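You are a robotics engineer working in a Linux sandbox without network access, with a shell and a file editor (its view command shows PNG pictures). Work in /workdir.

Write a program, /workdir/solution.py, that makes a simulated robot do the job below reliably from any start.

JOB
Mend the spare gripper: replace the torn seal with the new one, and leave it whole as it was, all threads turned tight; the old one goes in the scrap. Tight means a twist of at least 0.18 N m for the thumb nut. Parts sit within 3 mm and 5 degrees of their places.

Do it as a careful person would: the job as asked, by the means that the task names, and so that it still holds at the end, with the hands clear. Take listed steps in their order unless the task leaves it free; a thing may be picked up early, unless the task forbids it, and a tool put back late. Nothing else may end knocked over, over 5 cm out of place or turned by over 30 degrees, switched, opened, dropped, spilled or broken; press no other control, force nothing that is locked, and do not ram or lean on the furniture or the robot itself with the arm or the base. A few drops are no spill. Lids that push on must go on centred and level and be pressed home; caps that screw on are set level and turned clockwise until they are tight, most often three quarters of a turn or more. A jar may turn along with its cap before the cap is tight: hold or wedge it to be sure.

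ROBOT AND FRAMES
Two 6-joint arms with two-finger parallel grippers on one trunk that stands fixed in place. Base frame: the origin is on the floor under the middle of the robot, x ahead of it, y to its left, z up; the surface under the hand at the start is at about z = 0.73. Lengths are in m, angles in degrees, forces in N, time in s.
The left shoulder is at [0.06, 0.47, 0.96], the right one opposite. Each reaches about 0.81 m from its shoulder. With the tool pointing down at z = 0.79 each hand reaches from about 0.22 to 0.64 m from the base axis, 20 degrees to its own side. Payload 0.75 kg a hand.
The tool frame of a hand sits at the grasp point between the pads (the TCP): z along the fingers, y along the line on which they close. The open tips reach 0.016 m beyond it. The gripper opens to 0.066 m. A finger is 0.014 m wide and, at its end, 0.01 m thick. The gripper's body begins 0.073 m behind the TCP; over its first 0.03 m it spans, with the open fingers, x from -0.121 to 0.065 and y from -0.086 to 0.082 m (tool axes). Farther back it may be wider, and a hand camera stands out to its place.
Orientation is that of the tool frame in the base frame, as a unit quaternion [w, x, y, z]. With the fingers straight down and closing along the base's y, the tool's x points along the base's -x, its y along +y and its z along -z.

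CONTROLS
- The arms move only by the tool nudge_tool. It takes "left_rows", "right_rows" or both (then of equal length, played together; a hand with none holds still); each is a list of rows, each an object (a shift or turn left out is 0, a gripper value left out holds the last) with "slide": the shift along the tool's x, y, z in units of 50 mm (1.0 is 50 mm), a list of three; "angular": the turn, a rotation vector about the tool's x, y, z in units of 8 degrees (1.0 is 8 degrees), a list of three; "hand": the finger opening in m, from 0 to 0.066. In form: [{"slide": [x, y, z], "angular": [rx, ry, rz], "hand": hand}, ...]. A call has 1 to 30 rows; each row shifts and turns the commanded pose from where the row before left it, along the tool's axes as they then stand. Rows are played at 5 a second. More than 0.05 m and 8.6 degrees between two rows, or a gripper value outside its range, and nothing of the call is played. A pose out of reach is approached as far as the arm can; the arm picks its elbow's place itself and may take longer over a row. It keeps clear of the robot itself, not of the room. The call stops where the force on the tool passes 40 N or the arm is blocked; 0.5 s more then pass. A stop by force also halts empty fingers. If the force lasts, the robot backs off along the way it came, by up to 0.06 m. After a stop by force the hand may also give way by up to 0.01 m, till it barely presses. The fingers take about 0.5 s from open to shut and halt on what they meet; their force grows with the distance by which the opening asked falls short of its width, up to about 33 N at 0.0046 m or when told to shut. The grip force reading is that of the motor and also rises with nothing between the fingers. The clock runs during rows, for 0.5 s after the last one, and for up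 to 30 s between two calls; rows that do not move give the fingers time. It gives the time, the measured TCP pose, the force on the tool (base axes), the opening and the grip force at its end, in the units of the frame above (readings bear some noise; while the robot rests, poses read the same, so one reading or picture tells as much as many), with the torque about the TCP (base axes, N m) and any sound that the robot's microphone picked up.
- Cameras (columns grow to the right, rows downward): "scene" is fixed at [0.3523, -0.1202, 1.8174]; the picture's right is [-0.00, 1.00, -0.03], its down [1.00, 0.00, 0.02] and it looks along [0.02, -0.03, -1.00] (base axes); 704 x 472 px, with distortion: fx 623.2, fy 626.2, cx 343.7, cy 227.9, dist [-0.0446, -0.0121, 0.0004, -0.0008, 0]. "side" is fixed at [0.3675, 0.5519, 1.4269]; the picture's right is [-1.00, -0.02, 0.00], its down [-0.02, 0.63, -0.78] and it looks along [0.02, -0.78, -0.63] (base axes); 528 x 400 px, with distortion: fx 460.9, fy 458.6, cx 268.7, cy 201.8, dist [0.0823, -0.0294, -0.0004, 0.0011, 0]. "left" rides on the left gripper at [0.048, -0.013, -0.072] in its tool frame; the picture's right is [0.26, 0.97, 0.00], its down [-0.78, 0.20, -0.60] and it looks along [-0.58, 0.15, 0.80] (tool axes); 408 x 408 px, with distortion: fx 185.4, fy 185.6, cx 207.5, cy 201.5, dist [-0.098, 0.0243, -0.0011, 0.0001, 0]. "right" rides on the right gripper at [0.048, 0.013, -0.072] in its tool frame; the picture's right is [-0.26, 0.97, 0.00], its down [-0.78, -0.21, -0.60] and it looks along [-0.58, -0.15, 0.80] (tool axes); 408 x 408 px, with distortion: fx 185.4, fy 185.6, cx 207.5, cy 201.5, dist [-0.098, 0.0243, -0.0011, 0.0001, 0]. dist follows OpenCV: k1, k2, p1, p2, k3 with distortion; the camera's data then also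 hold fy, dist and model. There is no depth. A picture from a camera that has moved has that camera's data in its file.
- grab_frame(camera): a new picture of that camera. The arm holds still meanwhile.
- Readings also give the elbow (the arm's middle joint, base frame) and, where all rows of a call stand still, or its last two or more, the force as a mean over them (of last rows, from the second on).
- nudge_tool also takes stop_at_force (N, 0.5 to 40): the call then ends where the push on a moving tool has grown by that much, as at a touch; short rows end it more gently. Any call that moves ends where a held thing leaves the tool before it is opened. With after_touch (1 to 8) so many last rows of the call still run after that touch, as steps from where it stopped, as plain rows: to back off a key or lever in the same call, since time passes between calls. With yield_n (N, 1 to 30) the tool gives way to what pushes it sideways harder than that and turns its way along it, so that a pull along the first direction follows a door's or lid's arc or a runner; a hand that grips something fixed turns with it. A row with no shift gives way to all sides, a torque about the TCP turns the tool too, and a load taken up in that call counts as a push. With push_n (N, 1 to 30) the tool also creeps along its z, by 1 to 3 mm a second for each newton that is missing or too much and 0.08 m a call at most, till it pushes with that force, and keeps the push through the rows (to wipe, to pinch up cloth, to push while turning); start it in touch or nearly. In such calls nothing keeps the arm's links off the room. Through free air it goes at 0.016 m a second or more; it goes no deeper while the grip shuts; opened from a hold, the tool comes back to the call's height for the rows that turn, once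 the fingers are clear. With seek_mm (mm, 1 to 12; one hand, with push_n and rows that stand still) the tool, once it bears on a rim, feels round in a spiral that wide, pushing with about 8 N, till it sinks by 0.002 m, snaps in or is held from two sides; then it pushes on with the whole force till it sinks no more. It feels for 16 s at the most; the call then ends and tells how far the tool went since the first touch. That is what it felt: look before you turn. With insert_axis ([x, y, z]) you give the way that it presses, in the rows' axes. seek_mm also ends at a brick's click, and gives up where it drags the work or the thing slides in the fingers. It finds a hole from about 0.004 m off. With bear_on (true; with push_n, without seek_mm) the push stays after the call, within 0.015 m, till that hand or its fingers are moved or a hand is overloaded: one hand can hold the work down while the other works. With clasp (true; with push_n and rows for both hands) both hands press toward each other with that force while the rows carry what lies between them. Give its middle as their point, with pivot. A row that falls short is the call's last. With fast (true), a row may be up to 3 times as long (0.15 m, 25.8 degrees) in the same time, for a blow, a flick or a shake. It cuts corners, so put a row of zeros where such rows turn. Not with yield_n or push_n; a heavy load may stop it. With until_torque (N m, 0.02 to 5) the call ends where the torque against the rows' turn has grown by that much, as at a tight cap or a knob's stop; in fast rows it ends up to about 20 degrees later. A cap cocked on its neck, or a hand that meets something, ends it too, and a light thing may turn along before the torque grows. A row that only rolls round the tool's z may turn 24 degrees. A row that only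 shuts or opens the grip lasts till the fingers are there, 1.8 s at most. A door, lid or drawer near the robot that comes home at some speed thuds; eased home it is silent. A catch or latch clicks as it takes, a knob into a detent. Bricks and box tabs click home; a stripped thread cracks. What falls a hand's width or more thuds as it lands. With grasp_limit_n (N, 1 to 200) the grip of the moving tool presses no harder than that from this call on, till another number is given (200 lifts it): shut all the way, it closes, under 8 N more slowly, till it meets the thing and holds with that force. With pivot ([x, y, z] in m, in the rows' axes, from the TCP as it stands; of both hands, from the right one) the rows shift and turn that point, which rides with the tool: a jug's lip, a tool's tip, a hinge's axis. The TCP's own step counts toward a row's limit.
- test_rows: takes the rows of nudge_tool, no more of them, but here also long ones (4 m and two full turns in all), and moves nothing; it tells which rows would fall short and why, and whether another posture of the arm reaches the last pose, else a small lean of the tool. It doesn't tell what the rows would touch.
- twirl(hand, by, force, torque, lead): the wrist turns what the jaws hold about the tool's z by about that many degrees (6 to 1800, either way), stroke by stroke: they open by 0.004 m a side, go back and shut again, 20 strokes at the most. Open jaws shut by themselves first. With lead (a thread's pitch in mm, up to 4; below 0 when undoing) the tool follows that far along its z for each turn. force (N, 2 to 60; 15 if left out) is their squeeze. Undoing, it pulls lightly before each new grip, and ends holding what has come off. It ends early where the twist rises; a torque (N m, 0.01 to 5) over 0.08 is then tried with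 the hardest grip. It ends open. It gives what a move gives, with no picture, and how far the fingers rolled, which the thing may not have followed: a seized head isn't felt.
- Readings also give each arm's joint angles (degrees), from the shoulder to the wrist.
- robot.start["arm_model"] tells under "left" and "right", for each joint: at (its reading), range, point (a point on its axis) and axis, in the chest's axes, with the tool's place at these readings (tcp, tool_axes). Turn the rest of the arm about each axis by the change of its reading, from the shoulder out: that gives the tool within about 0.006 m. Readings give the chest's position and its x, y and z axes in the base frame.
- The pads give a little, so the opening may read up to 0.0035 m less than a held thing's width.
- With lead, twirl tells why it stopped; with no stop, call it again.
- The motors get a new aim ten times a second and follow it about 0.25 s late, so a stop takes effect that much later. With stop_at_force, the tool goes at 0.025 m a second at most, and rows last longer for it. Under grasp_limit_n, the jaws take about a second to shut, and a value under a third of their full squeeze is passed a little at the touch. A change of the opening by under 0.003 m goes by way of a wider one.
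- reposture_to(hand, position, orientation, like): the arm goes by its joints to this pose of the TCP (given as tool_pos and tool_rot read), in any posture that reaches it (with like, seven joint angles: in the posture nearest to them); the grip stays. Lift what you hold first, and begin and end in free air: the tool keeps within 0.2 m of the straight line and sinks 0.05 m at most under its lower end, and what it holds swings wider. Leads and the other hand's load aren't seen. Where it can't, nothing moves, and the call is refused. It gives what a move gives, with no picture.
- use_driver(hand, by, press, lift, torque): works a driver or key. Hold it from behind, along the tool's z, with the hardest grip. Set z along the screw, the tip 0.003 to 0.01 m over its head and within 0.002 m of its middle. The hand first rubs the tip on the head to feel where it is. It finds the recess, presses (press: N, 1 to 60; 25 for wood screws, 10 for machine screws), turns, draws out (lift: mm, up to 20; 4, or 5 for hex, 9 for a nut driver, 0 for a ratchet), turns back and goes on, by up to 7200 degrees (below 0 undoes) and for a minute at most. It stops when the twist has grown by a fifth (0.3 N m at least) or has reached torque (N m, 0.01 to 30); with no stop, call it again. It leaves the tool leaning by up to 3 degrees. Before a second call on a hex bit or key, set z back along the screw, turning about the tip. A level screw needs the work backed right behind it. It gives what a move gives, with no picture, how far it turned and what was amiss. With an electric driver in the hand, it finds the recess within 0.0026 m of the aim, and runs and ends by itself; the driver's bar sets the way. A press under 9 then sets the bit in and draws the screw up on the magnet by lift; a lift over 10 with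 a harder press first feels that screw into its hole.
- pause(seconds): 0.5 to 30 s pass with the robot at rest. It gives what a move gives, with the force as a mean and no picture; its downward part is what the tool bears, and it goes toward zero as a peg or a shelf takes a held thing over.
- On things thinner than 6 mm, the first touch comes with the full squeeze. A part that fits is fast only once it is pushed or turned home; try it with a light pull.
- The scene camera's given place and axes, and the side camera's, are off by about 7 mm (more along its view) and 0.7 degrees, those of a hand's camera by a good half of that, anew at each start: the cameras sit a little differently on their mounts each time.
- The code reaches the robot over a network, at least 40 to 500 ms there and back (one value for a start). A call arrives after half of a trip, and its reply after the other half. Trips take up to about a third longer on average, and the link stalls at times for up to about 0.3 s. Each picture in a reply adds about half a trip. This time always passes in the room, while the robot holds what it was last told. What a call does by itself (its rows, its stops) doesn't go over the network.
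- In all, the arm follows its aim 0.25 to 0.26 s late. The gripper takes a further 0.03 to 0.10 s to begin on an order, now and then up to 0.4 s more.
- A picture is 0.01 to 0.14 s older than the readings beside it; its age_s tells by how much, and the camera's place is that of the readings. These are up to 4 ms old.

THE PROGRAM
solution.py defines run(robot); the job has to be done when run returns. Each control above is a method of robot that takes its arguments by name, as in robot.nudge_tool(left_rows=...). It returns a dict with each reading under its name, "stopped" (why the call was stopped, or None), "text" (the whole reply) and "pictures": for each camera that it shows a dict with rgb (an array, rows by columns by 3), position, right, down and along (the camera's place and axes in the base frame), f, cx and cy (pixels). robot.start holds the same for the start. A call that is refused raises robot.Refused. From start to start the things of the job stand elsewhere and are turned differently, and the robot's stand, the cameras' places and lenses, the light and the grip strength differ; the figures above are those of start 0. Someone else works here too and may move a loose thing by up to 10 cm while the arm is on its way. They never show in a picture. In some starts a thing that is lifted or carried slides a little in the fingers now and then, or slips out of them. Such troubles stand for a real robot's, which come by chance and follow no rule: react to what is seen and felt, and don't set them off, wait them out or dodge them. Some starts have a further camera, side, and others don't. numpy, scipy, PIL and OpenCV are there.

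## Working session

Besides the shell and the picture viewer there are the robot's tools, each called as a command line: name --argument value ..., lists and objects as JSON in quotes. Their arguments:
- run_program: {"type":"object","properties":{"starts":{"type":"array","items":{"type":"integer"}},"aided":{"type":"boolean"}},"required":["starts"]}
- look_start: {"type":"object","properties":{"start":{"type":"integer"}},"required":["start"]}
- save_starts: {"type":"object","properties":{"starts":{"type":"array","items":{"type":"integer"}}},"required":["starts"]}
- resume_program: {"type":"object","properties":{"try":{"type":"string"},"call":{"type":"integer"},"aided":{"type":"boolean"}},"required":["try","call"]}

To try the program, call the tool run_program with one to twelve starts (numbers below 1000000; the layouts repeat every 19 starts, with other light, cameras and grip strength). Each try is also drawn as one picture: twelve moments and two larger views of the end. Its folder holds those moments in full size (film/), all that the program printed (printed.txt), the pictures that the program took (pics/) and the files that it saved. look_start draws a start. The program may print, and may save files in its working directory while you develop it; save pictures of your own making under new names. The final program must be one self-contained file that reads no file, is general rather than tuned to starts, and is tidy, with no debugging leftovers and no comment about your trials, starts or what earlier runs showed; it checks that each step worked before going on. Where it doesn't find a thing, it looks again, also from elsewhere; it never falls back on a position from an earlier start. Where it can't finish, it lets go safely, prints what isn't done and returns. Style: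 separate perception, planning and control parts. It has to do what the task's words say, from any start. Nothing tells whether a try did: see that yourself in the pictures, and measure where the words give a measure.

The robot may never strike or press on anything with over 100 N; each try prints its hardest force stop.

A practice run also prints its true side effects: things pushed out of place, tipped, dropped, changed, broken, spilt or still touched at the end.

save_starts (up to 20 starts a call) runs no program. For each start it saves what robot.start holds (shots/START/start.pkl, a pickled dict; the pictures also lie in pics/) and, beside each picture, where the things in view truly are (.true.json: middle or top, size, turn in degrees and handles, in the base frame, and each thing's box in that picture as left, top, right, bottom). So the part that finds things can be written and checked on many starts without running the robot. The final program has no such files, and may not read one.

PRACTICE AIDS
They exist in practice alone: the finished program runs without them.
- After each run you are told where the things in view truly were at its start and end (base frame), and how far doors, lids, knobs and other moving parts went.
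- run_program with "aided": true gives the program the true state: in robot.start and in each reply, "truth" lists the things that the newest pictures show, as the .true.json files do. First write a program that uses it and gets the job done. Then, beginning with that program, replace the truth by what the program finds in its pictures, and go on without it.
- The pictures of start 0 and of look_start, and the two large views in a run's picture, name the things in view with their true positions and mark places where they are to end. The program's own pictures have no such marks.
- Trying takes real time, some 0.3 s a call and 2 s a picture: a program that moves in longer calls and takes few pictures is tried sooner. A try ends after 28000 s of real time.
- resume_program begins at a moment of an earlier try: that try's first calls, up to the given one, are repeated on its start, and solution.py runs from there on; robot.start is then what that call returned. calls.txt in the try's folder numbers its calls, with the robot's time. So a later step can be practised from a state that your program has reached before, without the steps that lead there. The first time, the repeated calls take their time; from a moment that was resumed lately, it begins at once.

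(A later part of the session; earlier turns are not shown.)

run_program --starts '[1,3,5,8,10,13,15,17]' --aided true

```text
start 1: the program ran to its end; ended at 1261 s after 380 calls; force stops 0; side effects: none; picture: runs/033_start1/film.png
truly, at the start (base frame, m): seal middle [0.413, 0.12, 0.749], turned -93.0 degrees; cover plate middle [0.414, -0.13, 0.856], turned -90.0 degrees; thumb nut middle [0.414, -0.067, 0.869], turned -90.0 degrees; gripper finger middle [0.414, -0.107, 0.901], turned -90.0 degrees; thumb nut middle [0.414, -0.193, 0.869], turned -90.0 degrees; gripper finger middle [0.414, -0.153, 0.901], turned 90.0 degrees; torn seal middle [0.414, -0.13, 0.847], turned -90.0 degrees; scrap top [0.504, -0.4, 0.733], turned -90.0 degrees; seal block middle [0.413, 0.12, 0.737], turned -93.0 degrees; leaflet middle [0.7, -0.045, 0.863], turned -93.0 degrees; garnish board middle [0.349, 0.445, 0.803], turned 0.0 degrees; scrap tray middle [0.504, -0.4, 0.745], turned -90.0 degrees
truly, at the end (base frame, m): seal middle [0.415, -0.129, 0.847], turned -90.0 degrees; cover plate middle [0.414, -0.13, 0.856], turned -90.0 degrees; thumb nut middle [0.104, 0.135, 0.054], turned -31.0 degrees; gripper finger middle [0.522, -0.239, 0.769], turned 151.0 degrees; thumb nut middle [0.29, -0.136, 0.738], turned -81.0 degrees; gripper finger middle [0.377, -0.502, 0.769], turned 30.0 degrees; torn seal middle [0.509, -0.402, 0.739], turned -90.0 degrees; scrap top [0.507, -0.399, 0.733], turned -90.0 degrees; garnish board middle [0.349, 0.445, 0.803], turned 0.0 degrees; garnish board middle [0.349, 0.49, 0.803], turned 0.0 degrees; garnish board middle [0.349, 0.535, 0.803], turned 0.0 degrees; board block middle [0.349, 0.49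, 0.743], turned -90.0 degrees; beaker middle [0.514, 0.445, 0.771], turned 90.0 degrees; scrap tray middle [0.507, -0.399, 0.745], turned -90.0 degrees; beaker middle [0.514, 0.545, 0.771], turned 90.0 degrees; seal block middle [0.412, 0.12, 0.737], turned -93.0 degrees
trying again: the new seal slipped out of the jaws
trying again: the cover plate slipped out of the jaws
trying again: the thumb nut slipped out of the jaws
trying again: the thumb nut is not where it was
trying again: the thumb nut is not where it was
trying again: the thumb nut is not where it was
stopped: the thumb nut cannot be found
not done: thumb nut to the seat
not done: thumb nut to the seat
not done: finger to the seat
not done: finger to the seat

start 3: the program ran to its end; ended at 1122 s after 479 calls; force stops 2, the hardest at 45 N; side effects: none; picture: runs/033_start3/film.png
truly, at the start (base frame, m): seal middle [0.303, 0.013, 0.749], turned -54.0 degrees; cover plate middle [0.364, -0.18, 0.856], turned -90.0 degrees; thumb nut middle [0.364, -0.117, 0.869], turned -90.0 degrees; gripper finger middle [0.364, -0.157, 0.901], turned -90.0 degrees; thumb nut middle [0.364, -0.243, 0.869], turned -90.0 degrees; gripper finger middle [0.364, -0.203, 0.901], turned 90.0 degrees; torn seal middle [0.364, -0.18, 0.847], turned -90.0 degrees; scrap top [0.454, -0.45, 0.733], turned -90.0 degrees; garnish board middle [0.299, 0.485, 0.803], turned 0.0 degrees; garnish board middle [0.299, 0.44, 0.803], turned 0.0 degrees; garnish board middle [0.299, 0.395, 0.803], turned 0.0 degrees; beaker middle [0.464, 0.495, 0.771], turned 90.0 degrees; beaker middle [0.464, 0.395, 0.771], turned 90.0 degrees; board block middle [0.299, 0.44, 0.743], turned -90.0 degrees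; scrap tray middle [0.454, -0.45, 0.745], turned -90.0 degrees; leaflet middle [0.663, 0.74, 0.863], turned -90.0 degrees
truly, at the end (base frame, m): seal middle [0.363, -0.181, 0.847], turned -90.0 degrees; cover plate middle [0.363, -0.179, 0.856], turned -90.0 degrees; thumb nut middle [0.364, -0.117, 0.869], turned 136.0 degrees; gripper finger middle [0.364, -0.157, 0.901], turned -89.0 degrees; thumb nut middle [0.364, -0.243, 0.869], turned 82.0 degrees; gripper finger middle [0.364, -0.203, 0.901], turned 91.0 degrees; torn seal middle [0.454, -0.45, 0.739], turned -90.0 degrees; scrap top [0.451, -0.45, 0.733], turned -90.0 degrees; garnish board middle [0.299, 0.395, 0.803], turned 0.0 degrees; garnish board middle [0.299, 0.44, 0.803], turned 0.0 degrees; garnish board middle [0.299, 0.485, 0.803], turned 0.0 degrees; board block middle [0.299, 0.44, 0.743], turned -90.0 degrees; beaker middle [0.464, 0.395, 0.771], turned 90.0 degrees; beaker middle [0.464, 0.495, 0.771], turned 90.0 degrees; scrap tray middle [0.451, -0.45, 0.745], turned -90.0 degrees
trying again: the right hand met something on its way
trying again: the thumb nut slipped out of the jaws
trying again: the thumb nut slipped out of the jaws
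trying again: the thumb nut slipped out of the jaws
trying again: the jaws did not close well on the finger
trying again: the jaws did not close well on the finger
trying again: the jaws did not close well on the finger
trying again: the jaws did not close well on the finger
trying again: the jaws did not close well on the finger

start 5: the program ran to its end; ended at 1668 s after 718 calls; force stops 0; side effects: none; picture: runs/033_start5/film.png
truly, at the start (base frame, m): seal middle [0.558, 0.114, 0.749], turned -92.0 degrees; cover plate middle [0.414, -0.13, 0.856], turned -90.0 degrees; thumb nut middle [0.414, -0.067, 0.869], turned -90.0 degrees; gripper finger middle [0.414, -0.107, 0.901], turned -90.0 degrees; thumb nut middle [0.414, -0.193, 0.869], turned -90.0 degrees; gripper finger middle [0.414, -0.153, 0.901], turned 90.0 degrees; torn seal middle [0.414, -0.13, 0.847], turned -90.0 degrees; scrap top [0.504, -0.4, 0.733], turned -90.0 degrees; seal block middle [0.558, 0.114, 0.737], turned -92.0 degrees
truly, at the end (base frame, m): seal middle [0.414, -0.129, 0.847], turned -90.0 degrees; cover plate middle [0.415, -0.129, 0.856], turned -90.0 degrees; thumb nut middle [0.414, -0.067, 0.869], turned 81.0 degrees; gripper finger middle [0.541, -0.23, 0.769], turned -61.0 degrees; thumb nut middle [0.414, -0.193, 0.869], turned -48.0 degrees; gripper finger middle [0.317, -0.135, 0.739], turned 8.0 degrees; torn seal middle [0.505, -0.398, 0.739], turned -90.0 degrees; scrap top [0.501, -0.399, 0.733], turned -90.0 degrees; garnish board middle [0.349, 0.445, 0.803], turned 0.0 degrees; garnish board middle [0.349, 0.49, 0.803], turned 0.0 degrees; garnish board middle [0.349, 0.535, 0.803], turned 0.0 degrees; board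 block middle [0.349, 0.49, 0.743], turned -90.0 degrees; beaker middle [0.514, 0.445, 0.771], turned 90.0 degrees; scrap tray middle [0.501, -0.399, 0.745], turned -90.0 degrees; beaker middle [0.514, 0.545, 0.771], turned 90.0 degrees
trying again: the finger slipped out of the jaws
trying again: the thumb nut slipped out of the jaws
trying again: the new seal slipped out of the jaws
trying again: the cover plate slipped out of the jaws
trying again: the finger is not where it was
trying again: the finger is not where it was
trying again: the finger is not where it was
trying again: the finger is not where it was
trying again: the finger is not where it was
trying again: the finger is not where it was
trying again: the finger is not where it was
trying again: the finger is not where it was
trying again: the finger is not where it was
trying again: the finger is not where it was
trying again: the finger is not where it was
stopped: the finger could not be brought to the seat
not done: finger to the seat
not done: finger to the seat

start 8: the program ran to its end; ended at 1260 s after 495 calls; force stops 0; side effects: none; picture: runs/033_start8/film.png
truly, at the start (base frame, m): seal middle [0.448, 0.038, 0.749], turned -63.0 degrees; cover plate middle [0.414, -0.13, 0.856], turned -90.0 degrees; thumb nut middle [0.414, -0.067, 0.869], turned -90.0 degrees; gripper finger middle [0.414, -0.107, 0.901], turned -90.0 degrees; thumb nut middle [0.414, -0.193, 0.869], turned -90.0 degrees; gripper finger middle [0.414, -0.153, 0.901], turned 90.0 degrees; torn seal middle [0.414, -0.13, 0.847], turned -90.0 degrees; scrap top [0.389, -0.281, 0.733], turned -21.0 degrees; scrap tray middle [0.389, -0.281, 0.745], turned -21.0 degrees; seal block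 middle [0.448, 0.038, 0.737], turned -63.0 degrees
truly, at the end (base frame, m): seal middle [0.415, -0.129, 0.847], turned -90.0 degrees; cover plate middle [0.414, -0.13, 0.856], turned -90.0 degrees; thumb nut middle [0.414, -0.067, 0.869], turned 43.0 degrees; gripper finger middle [0.414, -0.107, 0.901], turned -89.0 degrees; thumb nut middle [0.414, -0.193, 0.869], turned 143.0 degrees; gripper finger middle [0.414, -0.153, 0.901], turned 91.0 degrees; torn seal middle [0.407, -0.284, 0.739], turned 162.0 degrees; scrap top [0.393, -0.283, 0.733], turned -16.0 degrees; garnish board middle [0.349, 0.445, 0.803], turned 0.0 degrees; garnish board middle [0.349, 0.49, 0.803], turned 0.0 degrees; garnish board middle [0.349, 0.535, 0.803], turned 0.0 degrees; scrap tray middle [0.393, -0.283, 0.745], turned -16.0 degrees; board block middle [0.349, 0.49, 0.743], turned -90.0 degrees; beaker middle [0.514, 0.445, 0.771], turned 90.0 degrees; beaker middle [0.514, 0.545, 0.771], turned 90.0 degrees
trying again: the finger slipped out of the jaws
trying again: the thumb nut slipped out of the jaws
trying again: the thumb nut slipped out of the jaws
trying again: the thumb nut slipped out of the jaws
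trying again: the thumb nut slipped out of the jaws

start 10: the program ran to its end; ended at 965 s after 376 calls; force stops 0; side effects: none; picture: runs/033_start10/film.png
truly, at the start (base frame, m): seal middle [0.369, 0.078, 0.749], turned -100.0 degrees; cover plate middle [0.364, -0.13, 0.856], turned -90.0 degrees; thumb nut middle [0.364, -0.067, 0.869], turned -90.0 degrees; gripper finger middle [0.364, -0.107, 0.901], turned -90.0 degrees; thumb nut middle [0.364, -0.193, 0.869], turned -90.0 degrees; gripper finger middle [0.364, -0.153, 0.901], turned 90.0 degrees; torn seal middle [0.364, -0.13, 0.847], turned -90.0 degrees; scrap top [0.454, -0.4, 0.733], turned -90.0 degrees; seal block middle [0.369, 0.078, 0.737], turned -100.0 degrees; scrap tray middle [0.454, -0.4, 0.745], turned -90.0 degrees; leaflet middle [0.638, -0.074, 0.863], turned -87.0 degrees
truly, at the end (base frame, m): seal middle [0.364, -0.129, 0.847], turned -90.0 degrees; cover plate middle [0.364, -0.129, 0.856], turned -90.0 degrees; thumb nut middle [0.364, -0.067, 0.875], turned -109.0 degrees; gripper finger middle [0.493, -0.243, 0.739], turned 73.0 degrees; thumb nut middle [0.572, -0.422, 0.738], turned -102.0 degrees; gripper finger middle [0.498, -0.144, 0.769], turned 86.0 degrees; torn seal middle [0.458, -0.401, 0.739], turned -90.0 degrees; scrap top [0.463, -0.399, 0.733], turned -90.0 degrees; garnish board middle [0.299, 0.445, 0.803], turned 0.0 degrees; garnish board middle [0.299, 0.49, 0.803], turned 0.0 degrees; garnish board middle [0.299, 0.535, 0.803], turned 0.0 degrees; beaker middle [0.464, 0.445, 0.771], turned 90.0 degrees; board block middle [0.299, 0.49, 0.743], turned -90.0 degrees; scrap tray middle [0.463, -0.399, 0.745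], turned -90.0 degrees; beaker middle [0.464, 0.545, 0.771], turned 90.0 degrees; seal block middle [0.368, 0.078, 0.737], turned -100.0 degrees
trying again: the thumb nut slipped out of the jaws
trying again: the thumb nut is not where it was
trying again: the thumb nut slipped out of the jaws
trying again: the thumb nut slipped out of the jaws
trying again: the thumb nut lies otherwise than planned
trying again: the finger slipped out of the jaws
trying again: the finger lies otherwise than planned
trying again: the thumb nut slipped out of the jaws
stopped: the thumb nut could not be brought to the seat
not done: thumb nut to the seat
not done: thumb nut to the seat
not done: finger to the seat
not done: finger to the seat

start 13: the program ran to its end; ended at 1125 s after 466 calls; force stops 0; side effects: none; picture: runs/033_start13/film.png
truly, at the start (base frame, m): seal middle [0.469, 0.1, 0.749], turned -60.0 degrees; cover plate middle [0.414, -0.13, 0.856], turned -90.0 degrees; thumb nut middle [0.414, -0.067, 0.869], turned -90.0 degrees; gripper finger middle [0.414, -0.107, 0.901], turned -90.0 degrees; thumb nut middle [0.414, -0.193, 0.869], turned -90.0 degrees; gripper finger middle [0.414, -0.153, 0.901], turned 90.0 degrees; torn seal middle [0.414, -0.13, 0.847], turned -90.0 degrees; scrap top [0.504, -0.4, 0.733], turned -90.0 degrees; seal block middle [0.469, 0.1, 0.737], turned -60.0 degrees; scrap tray middle [0.504, -0.4, 0.745], turned -90.0 degrees
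truly, at the end (base frame, m): seal middle [0.414, -0.131, 0.847], turned -90.0 degrees; cover plate middle [0.415, -0.129, 0.856], turned -90.0 degrees; thumb nut middle [0.414, -0.067, 0.869], turned 169.0 degrees; gripper finger middle [0.414, -0.107, 0.901], turned -89.0 degrees; thumb nut middle [0.414, -0.193, 0.869], turned -48.0 degrees; gripper finger middle [0.414, -0.153, 0.901], turned 91.0 degrees; torn seal middle [0.507, -0.399, 0.739], turned -89.0 degrees; scrap top [0.504, -0.4, 0.733], turned -89.0 degrees; garnish board middle [0.349, 0.445, 0.803], turned 0.0 degrees; board block middle [0.349, 0.49, 0.743], turned -90.0 degrees; beaker middle [0.514, 0.445, 0.771], turned 90.0 degrees; scrap tray middle [0.504, -0.4, 0.745], turned -89.0 degrees; beaker middle [0.514, 0.545, 0.771], turned 90.0 degrees; seal block middle [0.469, 0.1, 0.737], turned -60.0 degrees
trying again: the finger slipped out of the jaws
trying again: the finger is not where it was
trying again: the finger slipped out of the jaws
trying again: the thumb nut slipped out of the jaws
trying again: the cover plate slipped out of the jaws
trying again: the cover plate slipped out of the jaws

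start 15: the program ran to its end; ended at 1530 s after 594 calls; force stops 0; side effects: none; picture: runs/033_start15/film.png
truly, at the start (base frame, m): seal middle [0.373, 0.084, 0.749], turned -66.0 degrees; cover plate middle [0.414, -0.13, 0.856], turned -90.0 degrees; thumb nut middle [0.414, -0.067, 0.869], turned -90.0 degrees; gripper finger middle [0.414, -0.107, 0.901], turned -90.0 degrees; thumb nut middle [0.414, -0.193, 0.869], turned -90.0 degrees; gripper finger middle [0.414, -0.153, 0.901], turned 90.0 degrees; torn seal middle [0.414, -0.13, 0.847], turned -90.0 degrees; scrap top [0.504, -0.4, 0.733], turned -90.0 degrees; seal block middle [0.373, 0.084, 0.737], turned -66.0 degrees; scrap tray middle [0.504, -0.4, 0.745], turned -90.0 degrees; leaflet middle [0.682, -0.028, 0.863], turned -92.0 degrees; garnish board middle [0.349, 0.445, 0.803], turned 0.0 degrees
truly, at the end (base frame, m): seal middle [0.414, -0.13, 0.847], turned -90.0 degrees; cover plate middle [0.414, -0.129, 0.856], turned -90.0 degrees; thumb nut middle [0.414, -0.067, 0.869], turned 10.0 degrees; gripper finger middle [0.288, -0.164, 0.739], turned 90.0 degrees; thumb nut middle [0.414, -0.193, 0.869], turned 63.0 degrees; gripper finger middle [0.359, -0.481, 0.769], turned 120.0 degrees; torn seal middle [0.503, -0.399, 0.739], turned -90.0 degrees; scrap top [0.502, -0.399, 0.733], turned -90.0 degrees; garnish board middle [0.349, 0.445, 0.803], turned 0.0 degrees; garnish board middle [0.349, 0.49, 0.803], turned 0.0 degrees; garnish board middle [0.349, 0.535, 0.803], turned 0.0 degrees; board block middle [0.349, 0.49, 0.743], turned -90.0 degrees; beaker middle [0.514, 0.445, 0.771], turned 90.0 degrees; scrap tray middle [0.502, -0.399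, 0.745], turned -90.0 degrees; beaker middle [0.514, 0.545, 0.771], turned 90.0 degrees; seal block middle [0.373, 0.084, 0.737], turned -66.0 degrees
trying again: the thumb nut slipped out of the jaws
trying again: the thumb nut slipped out of the jaws
trying again: the thumb nut slipped out of the jaws
trying again: the finger slipped out of the jaws
trying again: the thumb nut is not where it was
trying again: the finger lies otherwise than planned
trying again: the finger is not where it was
trying again: the finger is not where it was
trying again: the finger lies otherwise than planned
trying again: the finger lies otherwise than planned
trying again: the finger is not where it was
trying again: the finger lies otherwise than planned
trying again: the finger lies otherwise than planned
stopped: the finger could not be brought to the seat
not done: finger to the seat
not done: finger to the seat

start 17: the program ran to its end; ended at 600 s after 248 calls; force stops 7, the hardest at 56 N; side effects: none; picture: runs/033_start17/film.png
truly, at the start (base frame, m): seal middle [0.479, 0.078, 0.749], turned -113.0 degrees; cover plate middle [0.414, -0.13, 0.856], turned -90.0 degrees; thumb nut middle [0.414, -0.067, 0.869], turned -90.0 degrees; gripper finger middle [0.414, -0.107, 0.901], turned -90.0 degrees; thumb nut middle [0.414, -0.193, 0.869], turned -90.0 degrees; gripper finger middle [0.414, -0.153, 0.901], turned 90.0 degrees; torn seal middle [0.414, -0.13, 0.847], turned -90.0 degrees; scrap top [0.363, -0.274, 0.733], turned 144.0 degrees; seal block middle [0.479, 0.078, 0.737], turned -113.0 degrees; scrap tray middle [0.363, -0.274, 0.745], turned 144.0 degrees; leaflet middle [0.687, -0.105, 0.863], turned -81.0 degrees
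truly, at the end (base frame, m): seal middle [0.479, 0.078, 0.749], turned -113.0 degrees; cover plate middle [0.414, -0.13, 0.856], turned -90.0 degrees; thumb nut middle [0.514, -0.326, 0.738], turned -20.0 degrees; gripper finger middle [0.428, -0.477, 0.769], turned -149.0 degrees; thumb nut middle [0.404, -0.351, 0.742], turned -106.0 degrees; gripper finger middle [0.32, -0.419, 0.769], turned 61.0 degrees; torn seal middle [0.414, -0.13, 0.847], turned -90.0 degrees; scrap top [0.383, -0.294, 0.733], turned 143.0 degrees; garnish board middle [0.349, 0.445, 0.803], turned 0.0 degrees; garnish board middle [0.349, 0.49, 0.803], turned 0.0 degrees; garnish board middle [0.349, 0.535, 0.803], turned 0.0 degrees; scrap tray middle [0.383, -0.294, 0.745], turned 143.0 degrees; board block middle [0.349, 0.49, 0.743], turned -90.0 degrees; beaker middle [0.514, 0.445, 0.771], turned 90.0 degrees; beaker middle [0.514, 0.545, 0.771], turned 90.0 degrees
trying again: the thumb nut slipped out of the jaws
trying again: the thumb nut slipped out of the jaws
trying again: the thumb nut slipped out of the jaws
trying again: the thumb nut is not where it was
trying again: the jaws met something on their way to the thumb nut
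trying again: the jaws met something on their way to the thumb nut
trying again: the jaws met something on their way to the thumb nut
trying again: the jaws met something on their way to the thumb nut
trying again: the jaws met something on their way to the thumb nut
trying again: the jaws met something on their way to the thumb nut
trying again: the jaws met something on their way to the thumb nut
trying again: the thumb nut is not where it was
stopped: the thumb nut could not be brought to the table
not done: thumb nut to the table
not done: cover plate to the table
not done: torn seal to the tray
not done: new seal to the seat
not done: cover plate to the seat
not done: thumb nut to the seat
not done: thumb nut to the seat
not done: finger to the seat
not done: finger to the seat
```

```bash
cd /workdir; cat lg.sh; grep -h "MONKEY" runs/033_start5/dev.txt | cut -c1-220; grep -n "BRING finger seat" runs/033_start5/dev.txt; awk '/BRING finger seat/{f=1} f' runs/033_start5/dev.txt | head -60 | cut -c1-210
```

```text
#!/bin/bash
# lg.sh run from_call to_call
grep -v "roll \|grip " runs/$1*/dev.txt | awk -v a=$2 -v b=$3 '$1>=a && $1<=b' | sed 's/^ *//; s/   */ /g' | cut -c1-${4:-170}
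  37   87   !! MONKEY dropped finger at (370.4 -171.3 153.3 yaw -157 tilt 0) v [-0.07 -0.05 -0.03] now [([541.0, -244.0, 39.0], 0), ([317.0, -135.0, 9.0], 107)]
  91  204   !! MONKEY dropped thumb nut at (328.0 -171.7 112.7 yaw 130 tilt 1) v [-0.03 -0.02 -0.03] now [([344.0, -166.0, 8.0], 180), ([414.0, -193.0, 139.0], 0)]
 157  348   !! MONKEY kept hold cover plate
 201  438   !! MONKEY dropped new seal at (414.4 -120.5 154.3 yaw 1 tilt 1) v [ 0.    0.   -0.02] now [([414.0, -130.0, 117.0], 0)]
 240  512   !! MONKEY dropped cover plate at (414.0 -121.7 143.8 yaw 1 tilt 1) v [-0.  0.  0.] now [([414.0, -129.0, 126.0], 0)]
379: 498 1160 BRING finger seat
403: 520 1213 BRING finger seat
 498 1160 BRING finger seat
 498 1160  plan right final cost 0.04 from (545.7 -225.0 -0.2 yaw -31 tilt 0) tool (544.2 -227.6 49.8 yaw 59 lean 0) to (412.4 -98.3 131.8 yaw 1 tilt 0) tool (412.4 -101.3 181.8 yaw 91 lean 0) 0.0s
 499 1164   went right (544.2 -224.2 121.5 yaw 60 lean 0) miss [0.   3.36 1.69] F [ 0.8  0.4 -0.9]
 500 1164   locate p68 finger (546.3 -225.8 -0.2 yaw -29 tilt 0) m0.79/n144 [0.9 -0.4 0.0 | 0.0 0.0 1.7] true-bel [-1.56 -8.93 -0.08] tilt 0
 503 1171   grip 0.0 tool (545.1 -229.4 50.8 yaw 61 lean 0) part  F [0.4 0.5 0.9] w 19.1
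 504 1175   went right (411.7 -102.4 219.8 yaw 91 lean 0) miss [-0.71 -0.4  -1.87] F [-2.1 -2.7 -2.8]
 505 1175   hold p69 True m0.86/n156 [0.3 0.2 0.9 | 0.7 -0.2 -0.8] true-bel [ 2.18 -7.51  0.15] tilt 0
 505 1175   stand p69 right True m0.90/n298 innov [-1.5 0.2 -0.2 | 0.0 -0.0 0.0] 0.0s
 507 1179   settle True 1 miss [0.5 0.1 0.5 | -0.1 0.1 0.2]
 508 1181   sink 8.1 tool (413.1 -102.2 197.7 yaw 92 lean 1) part (413.0 -99.3 147.5 yaw 1 tilt 0) F [-0.6 -0.7  0.6] w 19.1
 509 1187   stir 3.9 tool (413.5 -101.2 197.8 yaw 92 lean 1) part (413.3 -98.3 147.6 yaw 1 tilt 0) F [2.2 2.1 2.4] w 19.1
 510 1192   stir 5.0 tool (414.6 -100.4 197.7 yaw 92 lean 1) part (414.3 -97.5 147.5 yaw 1 tilt 1) F [1.2 1.8 2.7] w 19.1
 511 1195   went right (413.2 -100.9 221.9 yaw 92 lean 1) miss [0.77 0.53 1.13] F [-0.2  0.8 -1.2]
 512 1195   hold p70 True m0.84/n143 [0.2 0.6 0.3 | 0.6 -0.2 0.1] true-bel [ 3.66 -8.1  -0.27] tilt 1
 512 1195   stand p70 right True m0.92/n305 innov [-0.3 0.3 -0.2 | -0.0 -0.1 0.1] 0.0s
 514 1199   settle True 1 miss [-0.4 0.5 -1.3 | -0.2 -0.0 -0.1]
 515 1201   sink 6.3 tool (411.4 -100.9 196.0 yaw 92 lean 2) part (411.2 -97.8 146.1 yaw 1 tilt 0) F [-0.5 -0.5 -0.5] w 19.1
 516 1206   stir 2.5 tool (411.0 -100.5 192.9 yaw 92 lean 2) part (410.6 -97.6 142.9 yaw 1 tilt 1) F [-3.5 -2.2 -1.6] w 19.1
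 517 1209   ! None snap
 517 1209   let go (411.0 -97.5 131.7 yaw 1 tilt 0) F [-1.1  0.9  6. ]
 518 1210   grip 29.5 tool (413.9 -101.1 181.0 yaw 92 lean 1) part  F [2.2 2.4 0.9] w 29.1
 520 1213   stand p71 right True m0.79/n578 innov [0.3 -0.3 0.3 | 0.0 0.3 -0.2] 0.1s
 520 1213   locate p71 finger (412.3 -97.9 131.9 yaw 2 tilt 0) m0.89/n133 [-0.2 0.2 0.0 | 0.0 0.0 0.5] true-bel [ 1.71 -7.65 -0.11] tilt 0
 520 1213 CHECKPOINT 11
 520 1213 BRING finger seat
 520 1213  plan NONE 0.0s
 520 1213  plan right  cost 0.30 from (412.5 -98.1 131.9 yaw 1 tilt 0) tool (412.5 -101.1 181.9 yaw 91 lean 0) to (539.3 -218.7 -0.1 yaw 30 tilt 0) tool (540.8 -221.3 49.9 yaw 120 lean 0) 0.2s
 521 1216   went right (413.4 -100.7 251.6 yaw 91 lean 0) miss [ 0.86  0.45 -0.22] F [1.8 1.8 0. ]
 522 1216   stand p72 right True m0.88/n531 innov [0.4 0.2 0.2 | 0.0 0.1 -0.1] 0.1s
 526 1223   settle False 2 miss [0.0 -0.1 2.8 | 0.0 -0.3 0.1]
 527 1225   grip 0.0 tool (411.1 -101.2 184.4 yaw 91 lean 0) part  F [-2.  -1.2  0.6] w 19.2
 528 1230   ! None pop
 528 1230   went right (541.7 -222.7 68.8 yaw 120 lean 0) miss [ 0.87 -1.36  2.15] F [ 3.9  0.7 -0.6]
 530 1234   let go (541.3 -219.4 0.3 yaw 30 tilt 0) F [1.6 0.2 2.4]
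 531 1235   grip 29.5 tool (542.7 -221.9 54.3 yaw 120 lean 0) part  F [-6.4 -3.   0.3] w 29.5
 533 1238   locate p73 finger (542.7 -218.5 -0.3 yaw 31 tilt 0) m0.85/n142 [2.0 -0.1 -0.7 | 0.0 0.0 0.7] true-bel [ -1.49 -10.22   0.07] tilt 0
 533 1238  plan NONE 0.0s
 533 1238  push right rake (275.8 -136.1 15.3 yaw -78 tilt 96) (301.0 -94.5 81.2 yaw -90 lean 10) (301.0 -283.5 81.2 yaw -90 lean 10) 0.9s
 535 1247   went right (547.2 -226.4 125.4 yaw -59 lean 0) miss [ 0.84 -1.82  1.25] F [-0.6  0.7 -0.7]
 536 1247   locate p74 finger (541.3 -219.2 -0.3 yaw 30 tilt 0) m0.90/n138 [-1.6 0.2 0.0 | 0.0 0.0 -0.5] true-bel [ 0.   -9.57  0.07] tilt 0
 539 1252   grip 0.0 tool (544.5 -224.3 78.1 yaw -60 lean 0) part  F [7.2 3.3 1.4] w 18.8
 540 1258   went right (292.9 -96.5 124.9 yaw -90 lean 10) miss [-0.26 -2.01 -0.67] F [-2.  -3.1 -1.2]
 541 1258   locate p75 finger None m0.83/n73 expected (275.8 -136.1 15.3 yaw -78 tilt 96) true-bel [ 2.44 -4.54 -3.32] tilt 107
 541 1258 >>> trying again: the finger is not where it was
 543 1265   went right (542.9 -223.9 92.4 yaw -60 lean 0) miss [0.62 0.11 0.28] F [ 1.9  1.  -1. ]
 545 1269   let go (541.0 -218.1 -0.3 yaw 30 tilt 0) F [-3.6 -1.6  1.1]
 546 1270   grip 29.5 tool (544.5 -223.9 78.0 yaw -60 lean 1) part  F [2.9 0.1 0.6] w 30.1
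 548 1272   locate p76 finger (540.5 -218.2 -0.3 yaw 30 tilt 0) m0.88/n139 [-0.3 0.1 0.0 | 0.0 0.0 -0.2] true-bel [-0.19 -9.51  0.07] tilt 0
 549 1277   went right (274.9 -136.1 199.0 yaw -0 lean 0) miss [-0.93  0.   -0.7 ] F [-0.6 -1.4 -1.2]
 550 1277   search p77 finger (False,) (276.9 -136.4 19.1 yaw 97 tilt 93) m0.70/n193 m0.78/n123 m0.59/n164 true-bel [ 1.44 -4.42 -6.5 ] tilt 107 1.9s
 550 1277  plan NONE 0.0s
 550 1277  push right rake (276.9 -136.4 19.1 yaw 97 tilt 93) (302.0 -94.5 81.2 yaw -90 lean 10) (302.0 -283.5 81.2 yaw -90 lean 10) 1.1s
 551 1284   went right (542.9 -224.2 124.8 yaw -60 lean 0) miss [-1.07  0.08  0.64] F [-3.9 -1.5 -1.3]
 552 1284   locate p78 finger (540.3 -218.0 -0.3 yaw 30 tilt 0) m0.88/n139 [-0.0 0.3 0.0 | 0.0 0.0 0.1] true-bel [-0.01 -9.72  0.07] tilt 0
 556 1291   settle False 2 miss [0.1 0.2 1.6 | 0.3 -0.0 -0.1]
 557 1292   grip 0.0 tool (544.0 -223.8 79.5 yaw -60 lean 0) part  F [-0.9 -0.7 -0.4] w 18.9
 558 1298   went right (295.2 -94.0 127.3 yaw -90 lean 10) miss [1.02 0.53 1.78] F [-0.3 -1.2 -0.9]
 559 1298   locate p79 finger None m0.58/n46 expected (276.9 -136.4 19.1 yaw 97 tilt 93) true-bel [ 1.44 -4.42 -6.5 ] tilt 107
 559 1298 >>> trying again: the finger is not where it was
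 561 1305   went right (543.1 -224.4 92.9 yaw -60 lean 0) miss [ 0.45  0.29 -0.62] F [ 0.2  0.9 -1.7]
```

```bash
cd /workdir; grep -h "MONKEY\|>>>" runs/033_start3/dev.txt | cut -c1-220; grep -B8 -A8 "met something" runs/033_start3/dev.txt | cut -c1-200;  grep -B6 -A1 "did not close" runs/033_start3/dev.txt | cut -c1-200 | head -50; grep -h "MONKEY dropped finger" runs/*/dev.txt | sed 's/.*now//'
```

```text
  84  192   !! MONKEY kept hold thumb nut
  85  194 >>> trying again: the right hand met something on its way
  90  201   !! MONKEY dropped thumb nut at (361.6 -120.3 197.2 yaw -119 tilt 1) v [-0.01 -0.04  0.02] now [([364.0, -117.0, 145.0], 0), ([364.0, -243.0, 139.0], 0)]
  90  201 >>> trying again: the thumb nut slipped out of the jaws
 109  242   !! MONKEY dropped thumb nut at (366.0 -111.5 153.0 yaw -62 tilt 1) v [ 0.   -0.    0.03] now [([364.0, -117.0, 145.0], 0), ([364.0, -243.0, 139.0], 0)]
 109  242 >>> trying again: the thumb nut slipped out of the jaws
 176  404   !! MONKEY kept hold thumb nut
 255  571   !! MONKEY dropped thumb nut at (350.0 -206.9 195.1 yaw 166 tilt 0) v [-0.    0.1   0.04] now [([336.0, -392.0, 8.0], 0), ([361.0, -452.0, 8.0], 0)]
 255  571 >>> trying again: the thumb nut slipped out of the jaws
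 426 1013 >>> trying again: the jaws did not close well on the finger
 434 1027 >>> trying again: the jaws did not close well on the finger
 441 1040 >>> trying again: the jaws did not close well on the finger
 449 1057 >>> trying again: the jaws did not close well on the finger
 458 1073 >>> trying again: the jaws did not close well on the finger
  74  172   roll -310 q5 -155 twist -0.053 (366.1 -112.7 158.1 yaw -151 lean 1) F [1.6 1.4 2.1] w 24.8
  76  175   settle True 1 miss [0.1 -0.5 -0.7 | -0.5 0.8 0.3]
  78  180   grip 0.0 tool (364.3 -113.0 154.6 yaw -101 lean 1) part  F [1.4 0.7 0.7] w 24.3
  79  183   roll -310 q5 -155 twist 0.012 (364.7 -113.8 155.0 yaw -151 lean 1) F [0.2 1.1 0.3] w 24.3
  80  185   sink -8.0 tool (365.5 -113.2 162.0 yaw -151 lean 1) part  F [ 1.4  1.4 -1.2] w 24.3
  82  190   ! stopped in row 8 (right hand): the force on the tool passed its limit at 40 N (the readings are from after the stop); the commanded pose is now the measured one None
  84  192   !! MONKEY kept hold thumb nut
  85  194   ! stopped in row 8 (right hand): the force on the tool passed its limit at 45 N (the readings are from after the stop); the commanded pose is now the measured one None
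  85  194 >>> trying again: the right hand met something on its way
  90  201   !! MONKEY dropped thumb nut at (361.6 -120.3 197.2 yaw -119 tilt 1) v [-0.01 -0.04  0.02] now [([364.0, -117.0, 145.0], 0), ([364.0, -243.0, 139.0], 0)]
  90  201 >>> trying again: the thumb nut slipped out of the jaws
  93  211   went right (363.7 -118.6 206.7 yaw 1 lean 1) miss [2.56 2.14 6.66] F [ 0.  -0.1 -0.6]
  94  211   search p14 thumb nut (False,) (365.4 -113.3 137.2 yaw 0 tilt 0) m1.00/n50 m1.00/n50 m0.64/n70 true-bel [-1.36 -3.74 -0.25] tilt 0 1.5s
  94  211  plan right  cost 0.54 from (364.0 -113.4 137.2 yaw -0 tilt 0) tool (364.0 -113.4 155.2 yaw 90 lean 0) to (300.0 -510.0 0.0 yaw 120 tilt 0) tool (300.0 -510.0 18.0 yaw 30 lean 0) 2.3s
  95  220   went right (364.2 -113.2 199.4 yaw 92 lean 0) miss [0.21 0.23 0.17] F [2.9 2.3 0.3]
  96  220   stand p15 right True m0.92/n282 innov [0.0 0.4 -0.4 | -0.1 0.1 0.2] 0.0s
  96  220   locate p15 thumb nut (364.2 -113.6 137.4 yaw 0 tilt 0) m0.85/n53 [0.1 -0.3 0.0 | 0.0 0.0 0.1] true-bel [-0.18 -3.4  -0.37] tilt 0
 419  996 BRING finger seat
 419  996  plan right final cost 0.08 from (596.9 -503.6 1.5 yaw 119 tilt 0) tool (599.5 -502.1 51.5 yaw -151 lean 0) to (362.7 -200.6 133.5 yaw 180 tilt 0) tool (362.7 -197.6 183.5 yaw -90 lean 0) 0.
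 421 1006   went right (600.9 -502.8 122.5 yaw -151 lean 0) miss [ 1.38 -0.71  1.06] F [ 3.7 -0.1  0.4]
 422 1006   locate p52 finger (599.2 -501.2 1.5 yaw 120 tilt 0) m0.81/n124 [1.0 -3.2 0.0 | 0.0 0.0 0.9] true-bel [-1.45 -6.52 -1.7 ] tilt 0
 425 1012   settle True 1 miss [-0.3 0.5 -0.3 | 0.2 -0.1 -0.0]
 426 1013   grip 0.0 tool (601.7 -499.3 50.1 yaw -150 lean 1) part  F [ 7.8 -0.3  0.4] w 24.6
 426 1013 >>> trying again: the jaws did not close well on the finger
 428 1017  plan right final cost 0.17 from (599.2 -501.2 1.5 yaw 120 tilt 0) tool (601.8 -499.7 51.5 yaw -150 lean 0) to (362.7 -200.6 133.5 yaw 180 tilt 0) tool (362.7 -197.6 183.5 yaw -90 lean 0) 0.
 429 1020   went right (601.0 -499.9 124.4 yaw -150 lean 0) miss [-0.75 -0.24  2.96] F [-1.2 -1.  -0.2]
 430 1020   locate p53 finger (598.6 -500.3 1.5 yaw 121 tilt 0) m0.81/n124 [1.1 0.1 0.0 | 0.0 0.0 0.4] true-bel [-1.82 -6.4  -1.7 ] tilt 0
 433 1026   settle True 1 miss [0.4 -0.1 -1.0 | 0.1 0.0 0.2]
 434 1027   grip 0.0 tool (601.9 -499.0 50.4 yaw -149 lean 0) part  F [-2.  -0.5  0.6] w 24.7
 434 1027 >>> trying again: the jaws did not close well on the finger
 436 1031  plan right final cost 0.32 from (598.6 -500.3 1.5 yaw 121 tilt 0) tool (601.1 -498.8 51.5 yaw -149 lean 0) to (362.7 -200.6 133.5 yaw 180 tilt 0) tool (362.7 -197.6 183.5 yaw -90 lean 0) 0.
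 437 1033   went right (601.4 -499.3 123.1 yaw -149 lean 0) miss [ 0.29 -0.52  1.65] F [ 0.9 -1.3  0. ]
 438 1033   locate p54 finger (598.7 -500.3 1.5 yaw 121 tilt 0) m0.79/n127 [-0.0 -0.1 0.0 | 0.0 0.0 0.4] true-bel [-1.91 -6.4  -1.7 ] tilt 0
 441 1040   grip 0.0 tool (599.8 -498.8 50.5 yaw -149 lean 0) part  F [1.4 0.1 0. ] w 24.7
 441 1040 >>> trying again: the jaws did not close well on the finger
 443 1044  plan right final cost 0.33 from (598.7 -500.3 1.5 yaw 121 tilt 0) tool (601.2 -498.8 51.5 yaw 31 lean 0) to (362.7 -200.6 133.5 yaw 180 tilt 0) tool (362.7 -197.6 183.5 yaw 90 lean 0) 0.0s
 445 1051   went right (600.7 -499.6 120.3 yaw 31 lean 0) miss [-0.52 -0.83 -1.16] F [-4.6  0.2 -0.5]
 446 1051   locate p55 finger (601.2 -497.1 1.5 yaw 122 tilt 0) m0.80/n143 [1.5 -3.9 0.0 | 0.0 0.0 1.0] true-bel [-4.44 -7.68 -1.7 ] tilt 0
 449 1057   grip 0.0 tool (603.9 -495.4 51.9 yaw 32 lean 0) part  F [-3.6  0.3 -0.1] w 24.6
 449 1057 >>> trying again: the jaws did not close well on the finger
 451 1061  plan right final cost 0.42 from (601.2 -497.1 1.5 yaw 122 tilt 0) tool (603.8 -495.5 51.5 yaw 32 lean 0) to (362.7 -200.6 133.5 yaw 180 tilt 0) tool (362.7 -197.6 183.5 yaw 90 lean 0) 0.0s
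 452 1063   went right (603.4 -494.1 120.0 yaw 32 lean 0) miss [-0.39  1.36 -1.48] F [ 1.6 -0.3 -1.2]
 453 1063   locate p56 finger (600.5 -496.3 1.5 yaw 122 tilt 0) m0.80/n143 [1.0 0.2 0.0 | 0.0 0.0 -0.5] true-bel [-4.76 -8.42 -1.7 ] tilt 0
 457 1071   settle True 2 miss [0.5 0.4 -0.2 | 0.0 0.2 -0.3]
 458 1073   grip 0.0 tool (603.6 -494.4 51.3 yaw 31 lean 0) part  F [ 1.  -0.3 -1.2] w 24.5
 458 1073 >>> trying again: the jaws did not close well on the finger
 460 1077  plan right final cost 0.53 from (600.5 -496.3 1.5 yaw 122 tilt 0) tool (603.1 -494.8 51.5 yaw -148 lean 0) to (362.7 -200.6 133.5 yaw 180 tilt 0) tool (362.7 -197.6 183.5 yaw -90 lean 0) 0.
 [([386.0, -502.0, 39.0], 0), ([433.0, -271.0, 12.0], 93)]
 [([532.0, -225.0, 39.0], 0), ([284.0, -126.0, 12.0], 93)]
 [([493.0, -243.0, 9.0], 107), ([496.0, -145.0, 39.0], 0)]
 [([414.0, -107.0, 172.0], 0), ([414.0, -153.0, 171.0], 0)]
 [([385.0, -484.0, 13.0], 87), ([414.0, -153.0, 171.0], 0)]
 [([344.0, -148.0, 39.0], 0), ([295.0, -196.0, 39.0], 0)]
 [([541.0, -244.0, 39.0], 0), ([317.0, -135.0, 9.0], 107)]
 [([286.0, -117.0, 12.0], 93), ([414.0, -153.0, 171.0], 0)]
```

```bash
cd /workdir; ./lg.sh 033_start3 1 58 200 | head -60; ./lg.sh 033_start3 458 480 200
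```

```text
6 10 stand p3 right True m0.78/n743 m0.00/n27 m0.23/n299 innov [-325.3 -71.7 -736.5 | 0.5 -2.4 59.1] 1.5s
7 16 went right (347.5 -211.7 281.7 yaw 90 lean 0) miss [0.04 0.48 0.99] F [ 0.1 -0.3 -0.3]
8 16 stand p4 right True m0.82/n633 innov [-5.1 -1.2 -0.1 | -0.1 0.4 0.0] 0.1s
10 23 went right (349.2 -152.3 280.1 yaw -90 lean 0) miss [ 0.48 -0.33 0.31] F [-1.3 -2. -2.1]
11 23 stand p5 right True m0.79/n653 innov [-0.7 0.2 -0.3 | -0.0 -0.1 0.1] 0.1s
12 28 went right (299.6 -352.0 318.1 yaw -0 lean 0) miss [-0.43 0.68 -1.86] F [ 1.4 0.5 -0.2]
13 32 went left (282.0 8.5 297.3 yaw -64 lean 1) miss [ 2.79 0.45 -2.04] F [-0.6 2.2 -1.8]
14 32 stand p6 left True m0.76/n713 m0.18/n290 m0.20/n480 innov [85.2 89.2 4.6 | 2.3 2.6 -0.9] 1.3s
15 36 went left (256.8 -17.8 259.2 yaw -43 lean 0) miss [-2.3 -2.09 -0.3 ] F [ 1.1 -3.9 0.5]
16 36 stand p7 left True m0.79/n775 innov [-1.1 0.6 -0.2 | 0.0 0.0 0.1] 0.1s
16 36 search p1 scrap tray () (458.6 -445.0 -7.0 yaw -0 tilt 0) m0.83/n89 m0.83/n88 m0.46/n101 true-bel [-4.62 -4.96 6.98] tilt 0 0.4s
16 36 search p7 new seal () (303.7 18.6 13.1 yaw 36 tilt 0) m0.91/n335 m0.42/n310 m0.42/n310 true-bel [-0.73 -5.59 0.86] tilt 0 0.5s
16 36 CHECKPOINT 00
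16 36 BRING finger table
16 36 plan right cost 0.37 from (364.2 -152.3 131.6 yaw -0 tilt 0) tool (364.2 -155.3 181.6 yaw 90 lean 0) to (470.7 -271.3 -0.4 yaw -150 tilt 0) tool (469.2 -268.7 49.6 yaw -60 lean 0) 0.2s
17 42 went left (299.3 353.4 320.3 yaw -0 lean 0) miss [-0.72 1.03 0.3 ] F [-0.3 -0.3 -1.7]
18 47 went right (364.4 -155.8 253.4 yaw 90 lean 0) miss [ 0.16 -0.41 1.73] F [1.2 0.9 0.8]
19 47 stand p8 right True m0.87/n547 innov [0.4 0.3 -1.1 | -0.1 0.2 0.2] 0.1s
22 53 ! None pop
24 61 went right (468.9 -267.6 61.1 yaw -60 lean 0) miss [-0.21 0.89 -2.27] F [ 3.6 1.7 -1.7]
26 65 let go (472.0 -269.6 1.8 yaw -150 tilt 0) F [0.5 0.4 4.3]
29 69 locate p9 finger (472.2 -269.8 -0.1 yaw -150 tilt 0) m0.78/n122 [-0.4 0.3 -1.9 | 0.0 0.0 -0.1] true-bel [-3.51 -2.48 -0.11] tilt 0
29 69 CHECKPOINT 01
29 69 BRING finger table
29 69 plan right cost 0.45 from (364.8 -199.9 131.9 yaw 180 tilt 0) tool (364.8 -196.9 181.9 yaw -90 lean 0) to (598.7 -500.7 -0.1 yaw 120 tilt 0) tool (601.3 -499.2 49.9 yaw -150 lean 0) 0.2s
30 73 went right (364.1 -195.7 250.8 yaw -90 lean 0) miss [-0.64 1.26 -1.1 ] F [3.1 1.9 1. ]
31 73 stand p10 right True m0.88/n519 innov [-1.2 0.6 -0.2 | -0.2 -0.3 -0.0] 0.1s
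35 85 ! None pop
35 85 went right (601.9 -500.5 67.3 yaw -150 lean 0) miss [ 0.17 -1.48 3.04] F [-3. 0.4 -0.1]
37 89 let go (602.9 -501.8 3.7 yaw 120 tilt 1) F [5.1 0.5 8.1]
40 94 locate p11 finger (599.3 -503.0 -0.2 yaw 120 tilt 0) m0.78/n132 [0.5 3.3 -3.9 | 0.0 0.0 -0.3] true-bel [-1.54 -4.68 -0.08] tilt 0
40 94 CHECKPOINT 02
40 94 BRING thumb nut table
40 94 plan right cost 0.33 from (364.5 -113.4 130.8 yaw 0 tilt 0) tool (364.5 -113.4 150.0 yaw -90 lean 0) to (340.0 -490.0 -0.2 yaw -60 tilt 0) tool (340.0 -490.0 19.0 yaw -150 lean 0) 1.1s
41 100 went right (362.6 -113.2 194.6 yaw -90 lean 0) miss [-1.95 0.18 1.82] F [2.2 3.7 0.8]
42 100 stand p12 right True m0.78/n538 innov [-0.4 0.5 0.3 | 0.2 0.1 0.0] 0.1s
45 106 settle True 1 miss [0.9 0.1 -0.3 | -0.2 0.3 -0.3]
458 1073 >>> trying again: the jaws did not close well on the finger
460 1077 plan right final cost 0.53 from (600.5 -496.3 1.5 yaw 122 tilt 0) tool (603.1 -494.8 51.5 yaw -148 lean 0) to (362.7 -200.6 133.5 yaw 180 tilt 0) tool (362.7 -197.6 183.5 yaw -90 lean 0) 0.0s
462 1084 went right (603.2 -494.5 122.6 yaw -148 lean 0) miss [0.13 0.27 1.17] F [-4.1 -0.7 -1.4]
463 1084 locate p57 finger (597.0 -497.4 1.5 yaw 120 tilt 0) m0.80/n146 [1.0 3.6 0.0 | 0.0 0.0 -1.1] true-bel [-1.23 -6.34 -1.7 ] tilt 0
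467 1096 went right (361.7 -197.8 222.6 yaw -90 lean 0) miss [-0.98 0.36 -0.85] F [-1.8 -1.6 -1.7]
468 1096 hold p58 True m0.78/n162 [0.3 -1.8 4.8 | 0.4 -0.2 -0.1] true-bel [ 0.51 -3.25 -1.46] tilt 0
468 1096 stand p58 right True m0.83/n294 innov [-1.2 -0.2 0.3 | -0.2 -0.4 -0.2] 0.0s
472 1103 settle True 3 miss [0.5 0.4 -0.1 | -0.0 -0.1 0.2]
473 1105 sink 7.4 tool (363.5 -201.0 195.8 yaw -90 lean 0) part (363.3 -201.7 149.4 yaw -180 tilt 0) F [ 0.6 0.6 -0.3] w 19.0
474 1111 stir 4.2 tool (363.2 -201.2 191.5 yaw -90 lean 0) part (362.6 -202.1 145.1 yaw 180 tilt 1) F [-0.6 0.5 -1. ] w 19.0
475 1113 ! None snap
475 1113 let go (363.3 -201.9 133.6 yaw -180 tilt 0) F [-1.5 -1.9 9.6]
478 1117 stand p59 right True m0.86/n500 innov [-0.4 0.0 -0.4 | -0.1 -0.1 -0.1] 0.1s
478 1117 locate p59 finger (363.0 -200.8 133.5 yaw 180 tilt 0) m0.82/n127 [-0.2 0.3 0.0 | 0.0 0.0 -0.0] true-bel [ 1.02 -3.61 -1.73] tilt 0
479 1122 went right (299.4 -352.2 318.9 yaw 0 lean 0) miss [-0.56 0.43 -1.11] F [1.5 0.9 0.6]
479 1122 END 59 pictures
```

```bash
cd /workdir; cat calls.py | head -30; python3 calls.py 033_start3 78 92 | cut -c1-220; awk '$1>=44 && $1<=80' runs/033_start3/dev.txt | grep "roll\|sink" | cut -c1-150; awk '$1>=94 && $1<=112' runs/033_start3/dev.txt | cut -c1-200
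```

```text
import pickle,numpy as np,sys,glob
class U(pickle.Unpickler):
    def persistent_load(u,i): return type('X',(),{})
    def find_class(u,m,n):
        try: return super().find_class(m,n)
        except Exception: return type(n,(),{})
def calls(run):
    log=U(open(glob.glob('runs/%s*/log.pkl'%run)[0],'rb')).load()
    return [e for e in log if e[0] in('nudge_tool','grab_frame','pause')]
if __name__=='__main__':
    cs=calls(sys.argv[1]);off=int(sys.argv[4]) if len(sys.argv)>4 else 0
    for i in range(int(sys.argv[2]),int(sys.argv[3])+1):
        n,kw,r=cs[i-1-off]
        if n=='nudge_tool':
            s='right' if 'right_rows' in kw else 'left'
            print(i,s,len(kw[s+'_rows']),r[s+'_tool_pos'],r[s+'_wrist_force'],r[s+'_moment'],r[s+'_gripper_width'],r[s+'_finger_force'],(r['stopped'] or '')[:90])
        else: print(i,n)
78 right 2 [0.3684, -0.1193, 0.8809] [1.4, 0.7, 0.7] [-0.13, 0.08, 0.04] 0.0243 33.3 
79 right 15 [0.3687, -0.12, 0.8813] [0.2, 1.1, 0.3] [-0.01, 0.03, 0.01] 0.0243 32.8 
80 right 7 [0.3695, -0.1193, 0.8883] [1.4, 1.4, -1.2] [0.01, -0.04, 0.02] 0.0243 32.9 
81 right 7 [0.3687, -0.1196, 0.8811] [-0.8, -0.6, -1.4] [0.1, 0.1, 0.02] 0.0243 33.3 
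82 right 30 [0.3657, -0.1207, 0.8904] [-1.0, -2.0, -5.6] [0.28, -0.11, -0.01] 0.0237 33.0 stopped in row 8 (right hand): the force on the tool passed its limit at 40 N (the reading
83 right 4 [0.3657, -0.1207, 0.8904] [-1.0, -0.1, -2.3] [0.21, -0.04, -0.04] 0.0237 33.5 
84 right 2 [0.3658, -0.1207, 0.8904] [-1.2, -1.2, -1.9] [0.21, -0.07, -0.04] 0.0237 32.9 
85 right 22 [0.3646, -0.1172, 0.8747] [-3.9, -3.9, 4.1] [0.56, -0.57, -0.13] 0.024 33.0 stopped in row 8 (right hand): the force on the tool passed its limit at 45 N (the reading
86 right 1 [0.3642, -0.1172, 0.8747] [-4.7, -4.3, -11.8] [0.39, -0.36, -0.08] 0.024 33.0 
87 right 9 [0.3659, -0.1261, 0.9415] [5.4, 5.9, -0.6] [0.11, -0.06, 0.0] 0.0318 0.0 
88 right 4 [0.3657, -0.1264, 0.9415] [4.9, 5.4, -0.6] [0.11, -0.05, -0.01] 0.0318 0.0 
89 right 2 [0.3657, -0.1268, 0.941] [4.3, 6.3, -0.3] [0.01, -0.07, 0.03] 0.0 26.0 
90 grab_frame
91 right 3 [0.3668, -0.126, 0.9426] [-0.1, 0.6, -1.6] [-0.1, 0.0, 0.01] 0.0299 0.1 
92 right 10 [0.3685, -0.1232, 0.9903] [2.2, 2.9, 1.1] [-0.13, 0.03, 0.06] 0.0299 0.2 
  49  112   roll -310 q5 -155 twist -0.024 (365.0 -113.4 151.1 yaw -152 lean 0) F [-2.  -0.5  3. ] w 24.6
  53  122   roll -310 q5 -155 twist -0.034 (364.9 -113.3 153.0 yaw -151 lean 1) F [-2.  -0.9  0.2] w 24.0
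  57  132   roll -310 q5 -155 twist 0.001 (365.6 -112.8 154.4 yaw -151 lean 1) F [-2.2 -1.2 -0.2] w 24.9
  61  142   roll -310 q5 -154 twist -0.021 (367.1 -112.2 155.9 yaw -152 lean 1) F [0.4 2.  3.3] w 23.7
  66  153   roll -310 q5 -154 twist -0.039 (364.4 -113.5 155.2 yaw -151 lean 1) F [-0.5 -0.4  2.5] w 25.1
  70  163   roll -310 q5 -155 twist -0.042 (365.1 -113.2 156.0 yaw -151 lean 1) F [-1.9 -2.1  0.8] w 23.8
  74  172   roll -310 q5 -155 twist -0.053 (366.1 -112.7 158.1 yaw -151 lean 1) F [1.6 1.4 2.1] w 24.8
  79  183   roll -310 q5 -155 twist 0.012 (364.7 -113.8 155.0 yaw -151 lean 1) F [0.2 1.1 0.3] w 24.3
  80  185   sink -8.0 tool (365.5 -113.2 162.0 yaw -151 lean 1) part  F [ 1.4  1.4 -1.2] w 24.3
  94  211   search p14 thumb nut (False,) (365.4 -113.3 137.2 yaw 0 tilt 0) m1.00/n50 m1.00/n50 m0.64/n70 true-bel [-1.36 -3.74 -0.25] tilt 0 1.5s
  94  211  plan right  cost 0.54 from (364.0 -113.4 137.2 yaw -0 tilt 0) tool (364.0 -113.4 155.2 yaw 90 lean 0) to (300.0 -510.0 0.0 yaw 120 tilt 0) tool (300.0 -510.0 18.0 yaw 30 lean 0) 2.3s
  95  220   went right (364.2 -113.2 199.4 yaw 92 lean 0) miss [0.21 0.23 0.17] F [2.9 2.3 0.3]
  96  220   stand p15 right True m0.92/n282 innov [0.0 0.4 -0.4 | -0.1 0.1 0.2] 0.0s
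  96  220   locate p15 thumb nut (364.2 -113.6 137.4 yaw 0 tilt 0) m0.85/n53 [0.1 -0.3 0.0 | 0.0 0.0 0.1] true-bel [-0.18 -3.4  -0.37] tilt 0
  99  226   settle True 1 miss [0.5 1.0 -0.2 | 0.4 0.1 -0.0]
 102  231   grip 0.0 tool (365.3 -112.1 155.8 yaw -101 lean 1) part  F [ 0.6  0.6 -0.3] w 23.8
 103  234   roll -310 q5 -155 twist -0.006 (366.3 -113.3 156.0 yaw -152 lean 1) F [ 1.9  1.1 -0.5] w 23.8
 104  236   sink -8.0 tool (367.0 -111.9 163.6 yaw -152 lean 1) part  F [ 0.4  1.2 -0.7] w 23.8
 109  242   !! MONKEY dropped thumb nut at (366.0 -111.5 153.0 yaw -62 tilt 1) v [ 0.   -0.    0.03] now [([364.0, -117.0, 145.0], 0), ([364.0, -243.0, 139.0], 0)]
 109  242 >>> trying again: the thumb nut slipped out of the jaws
```

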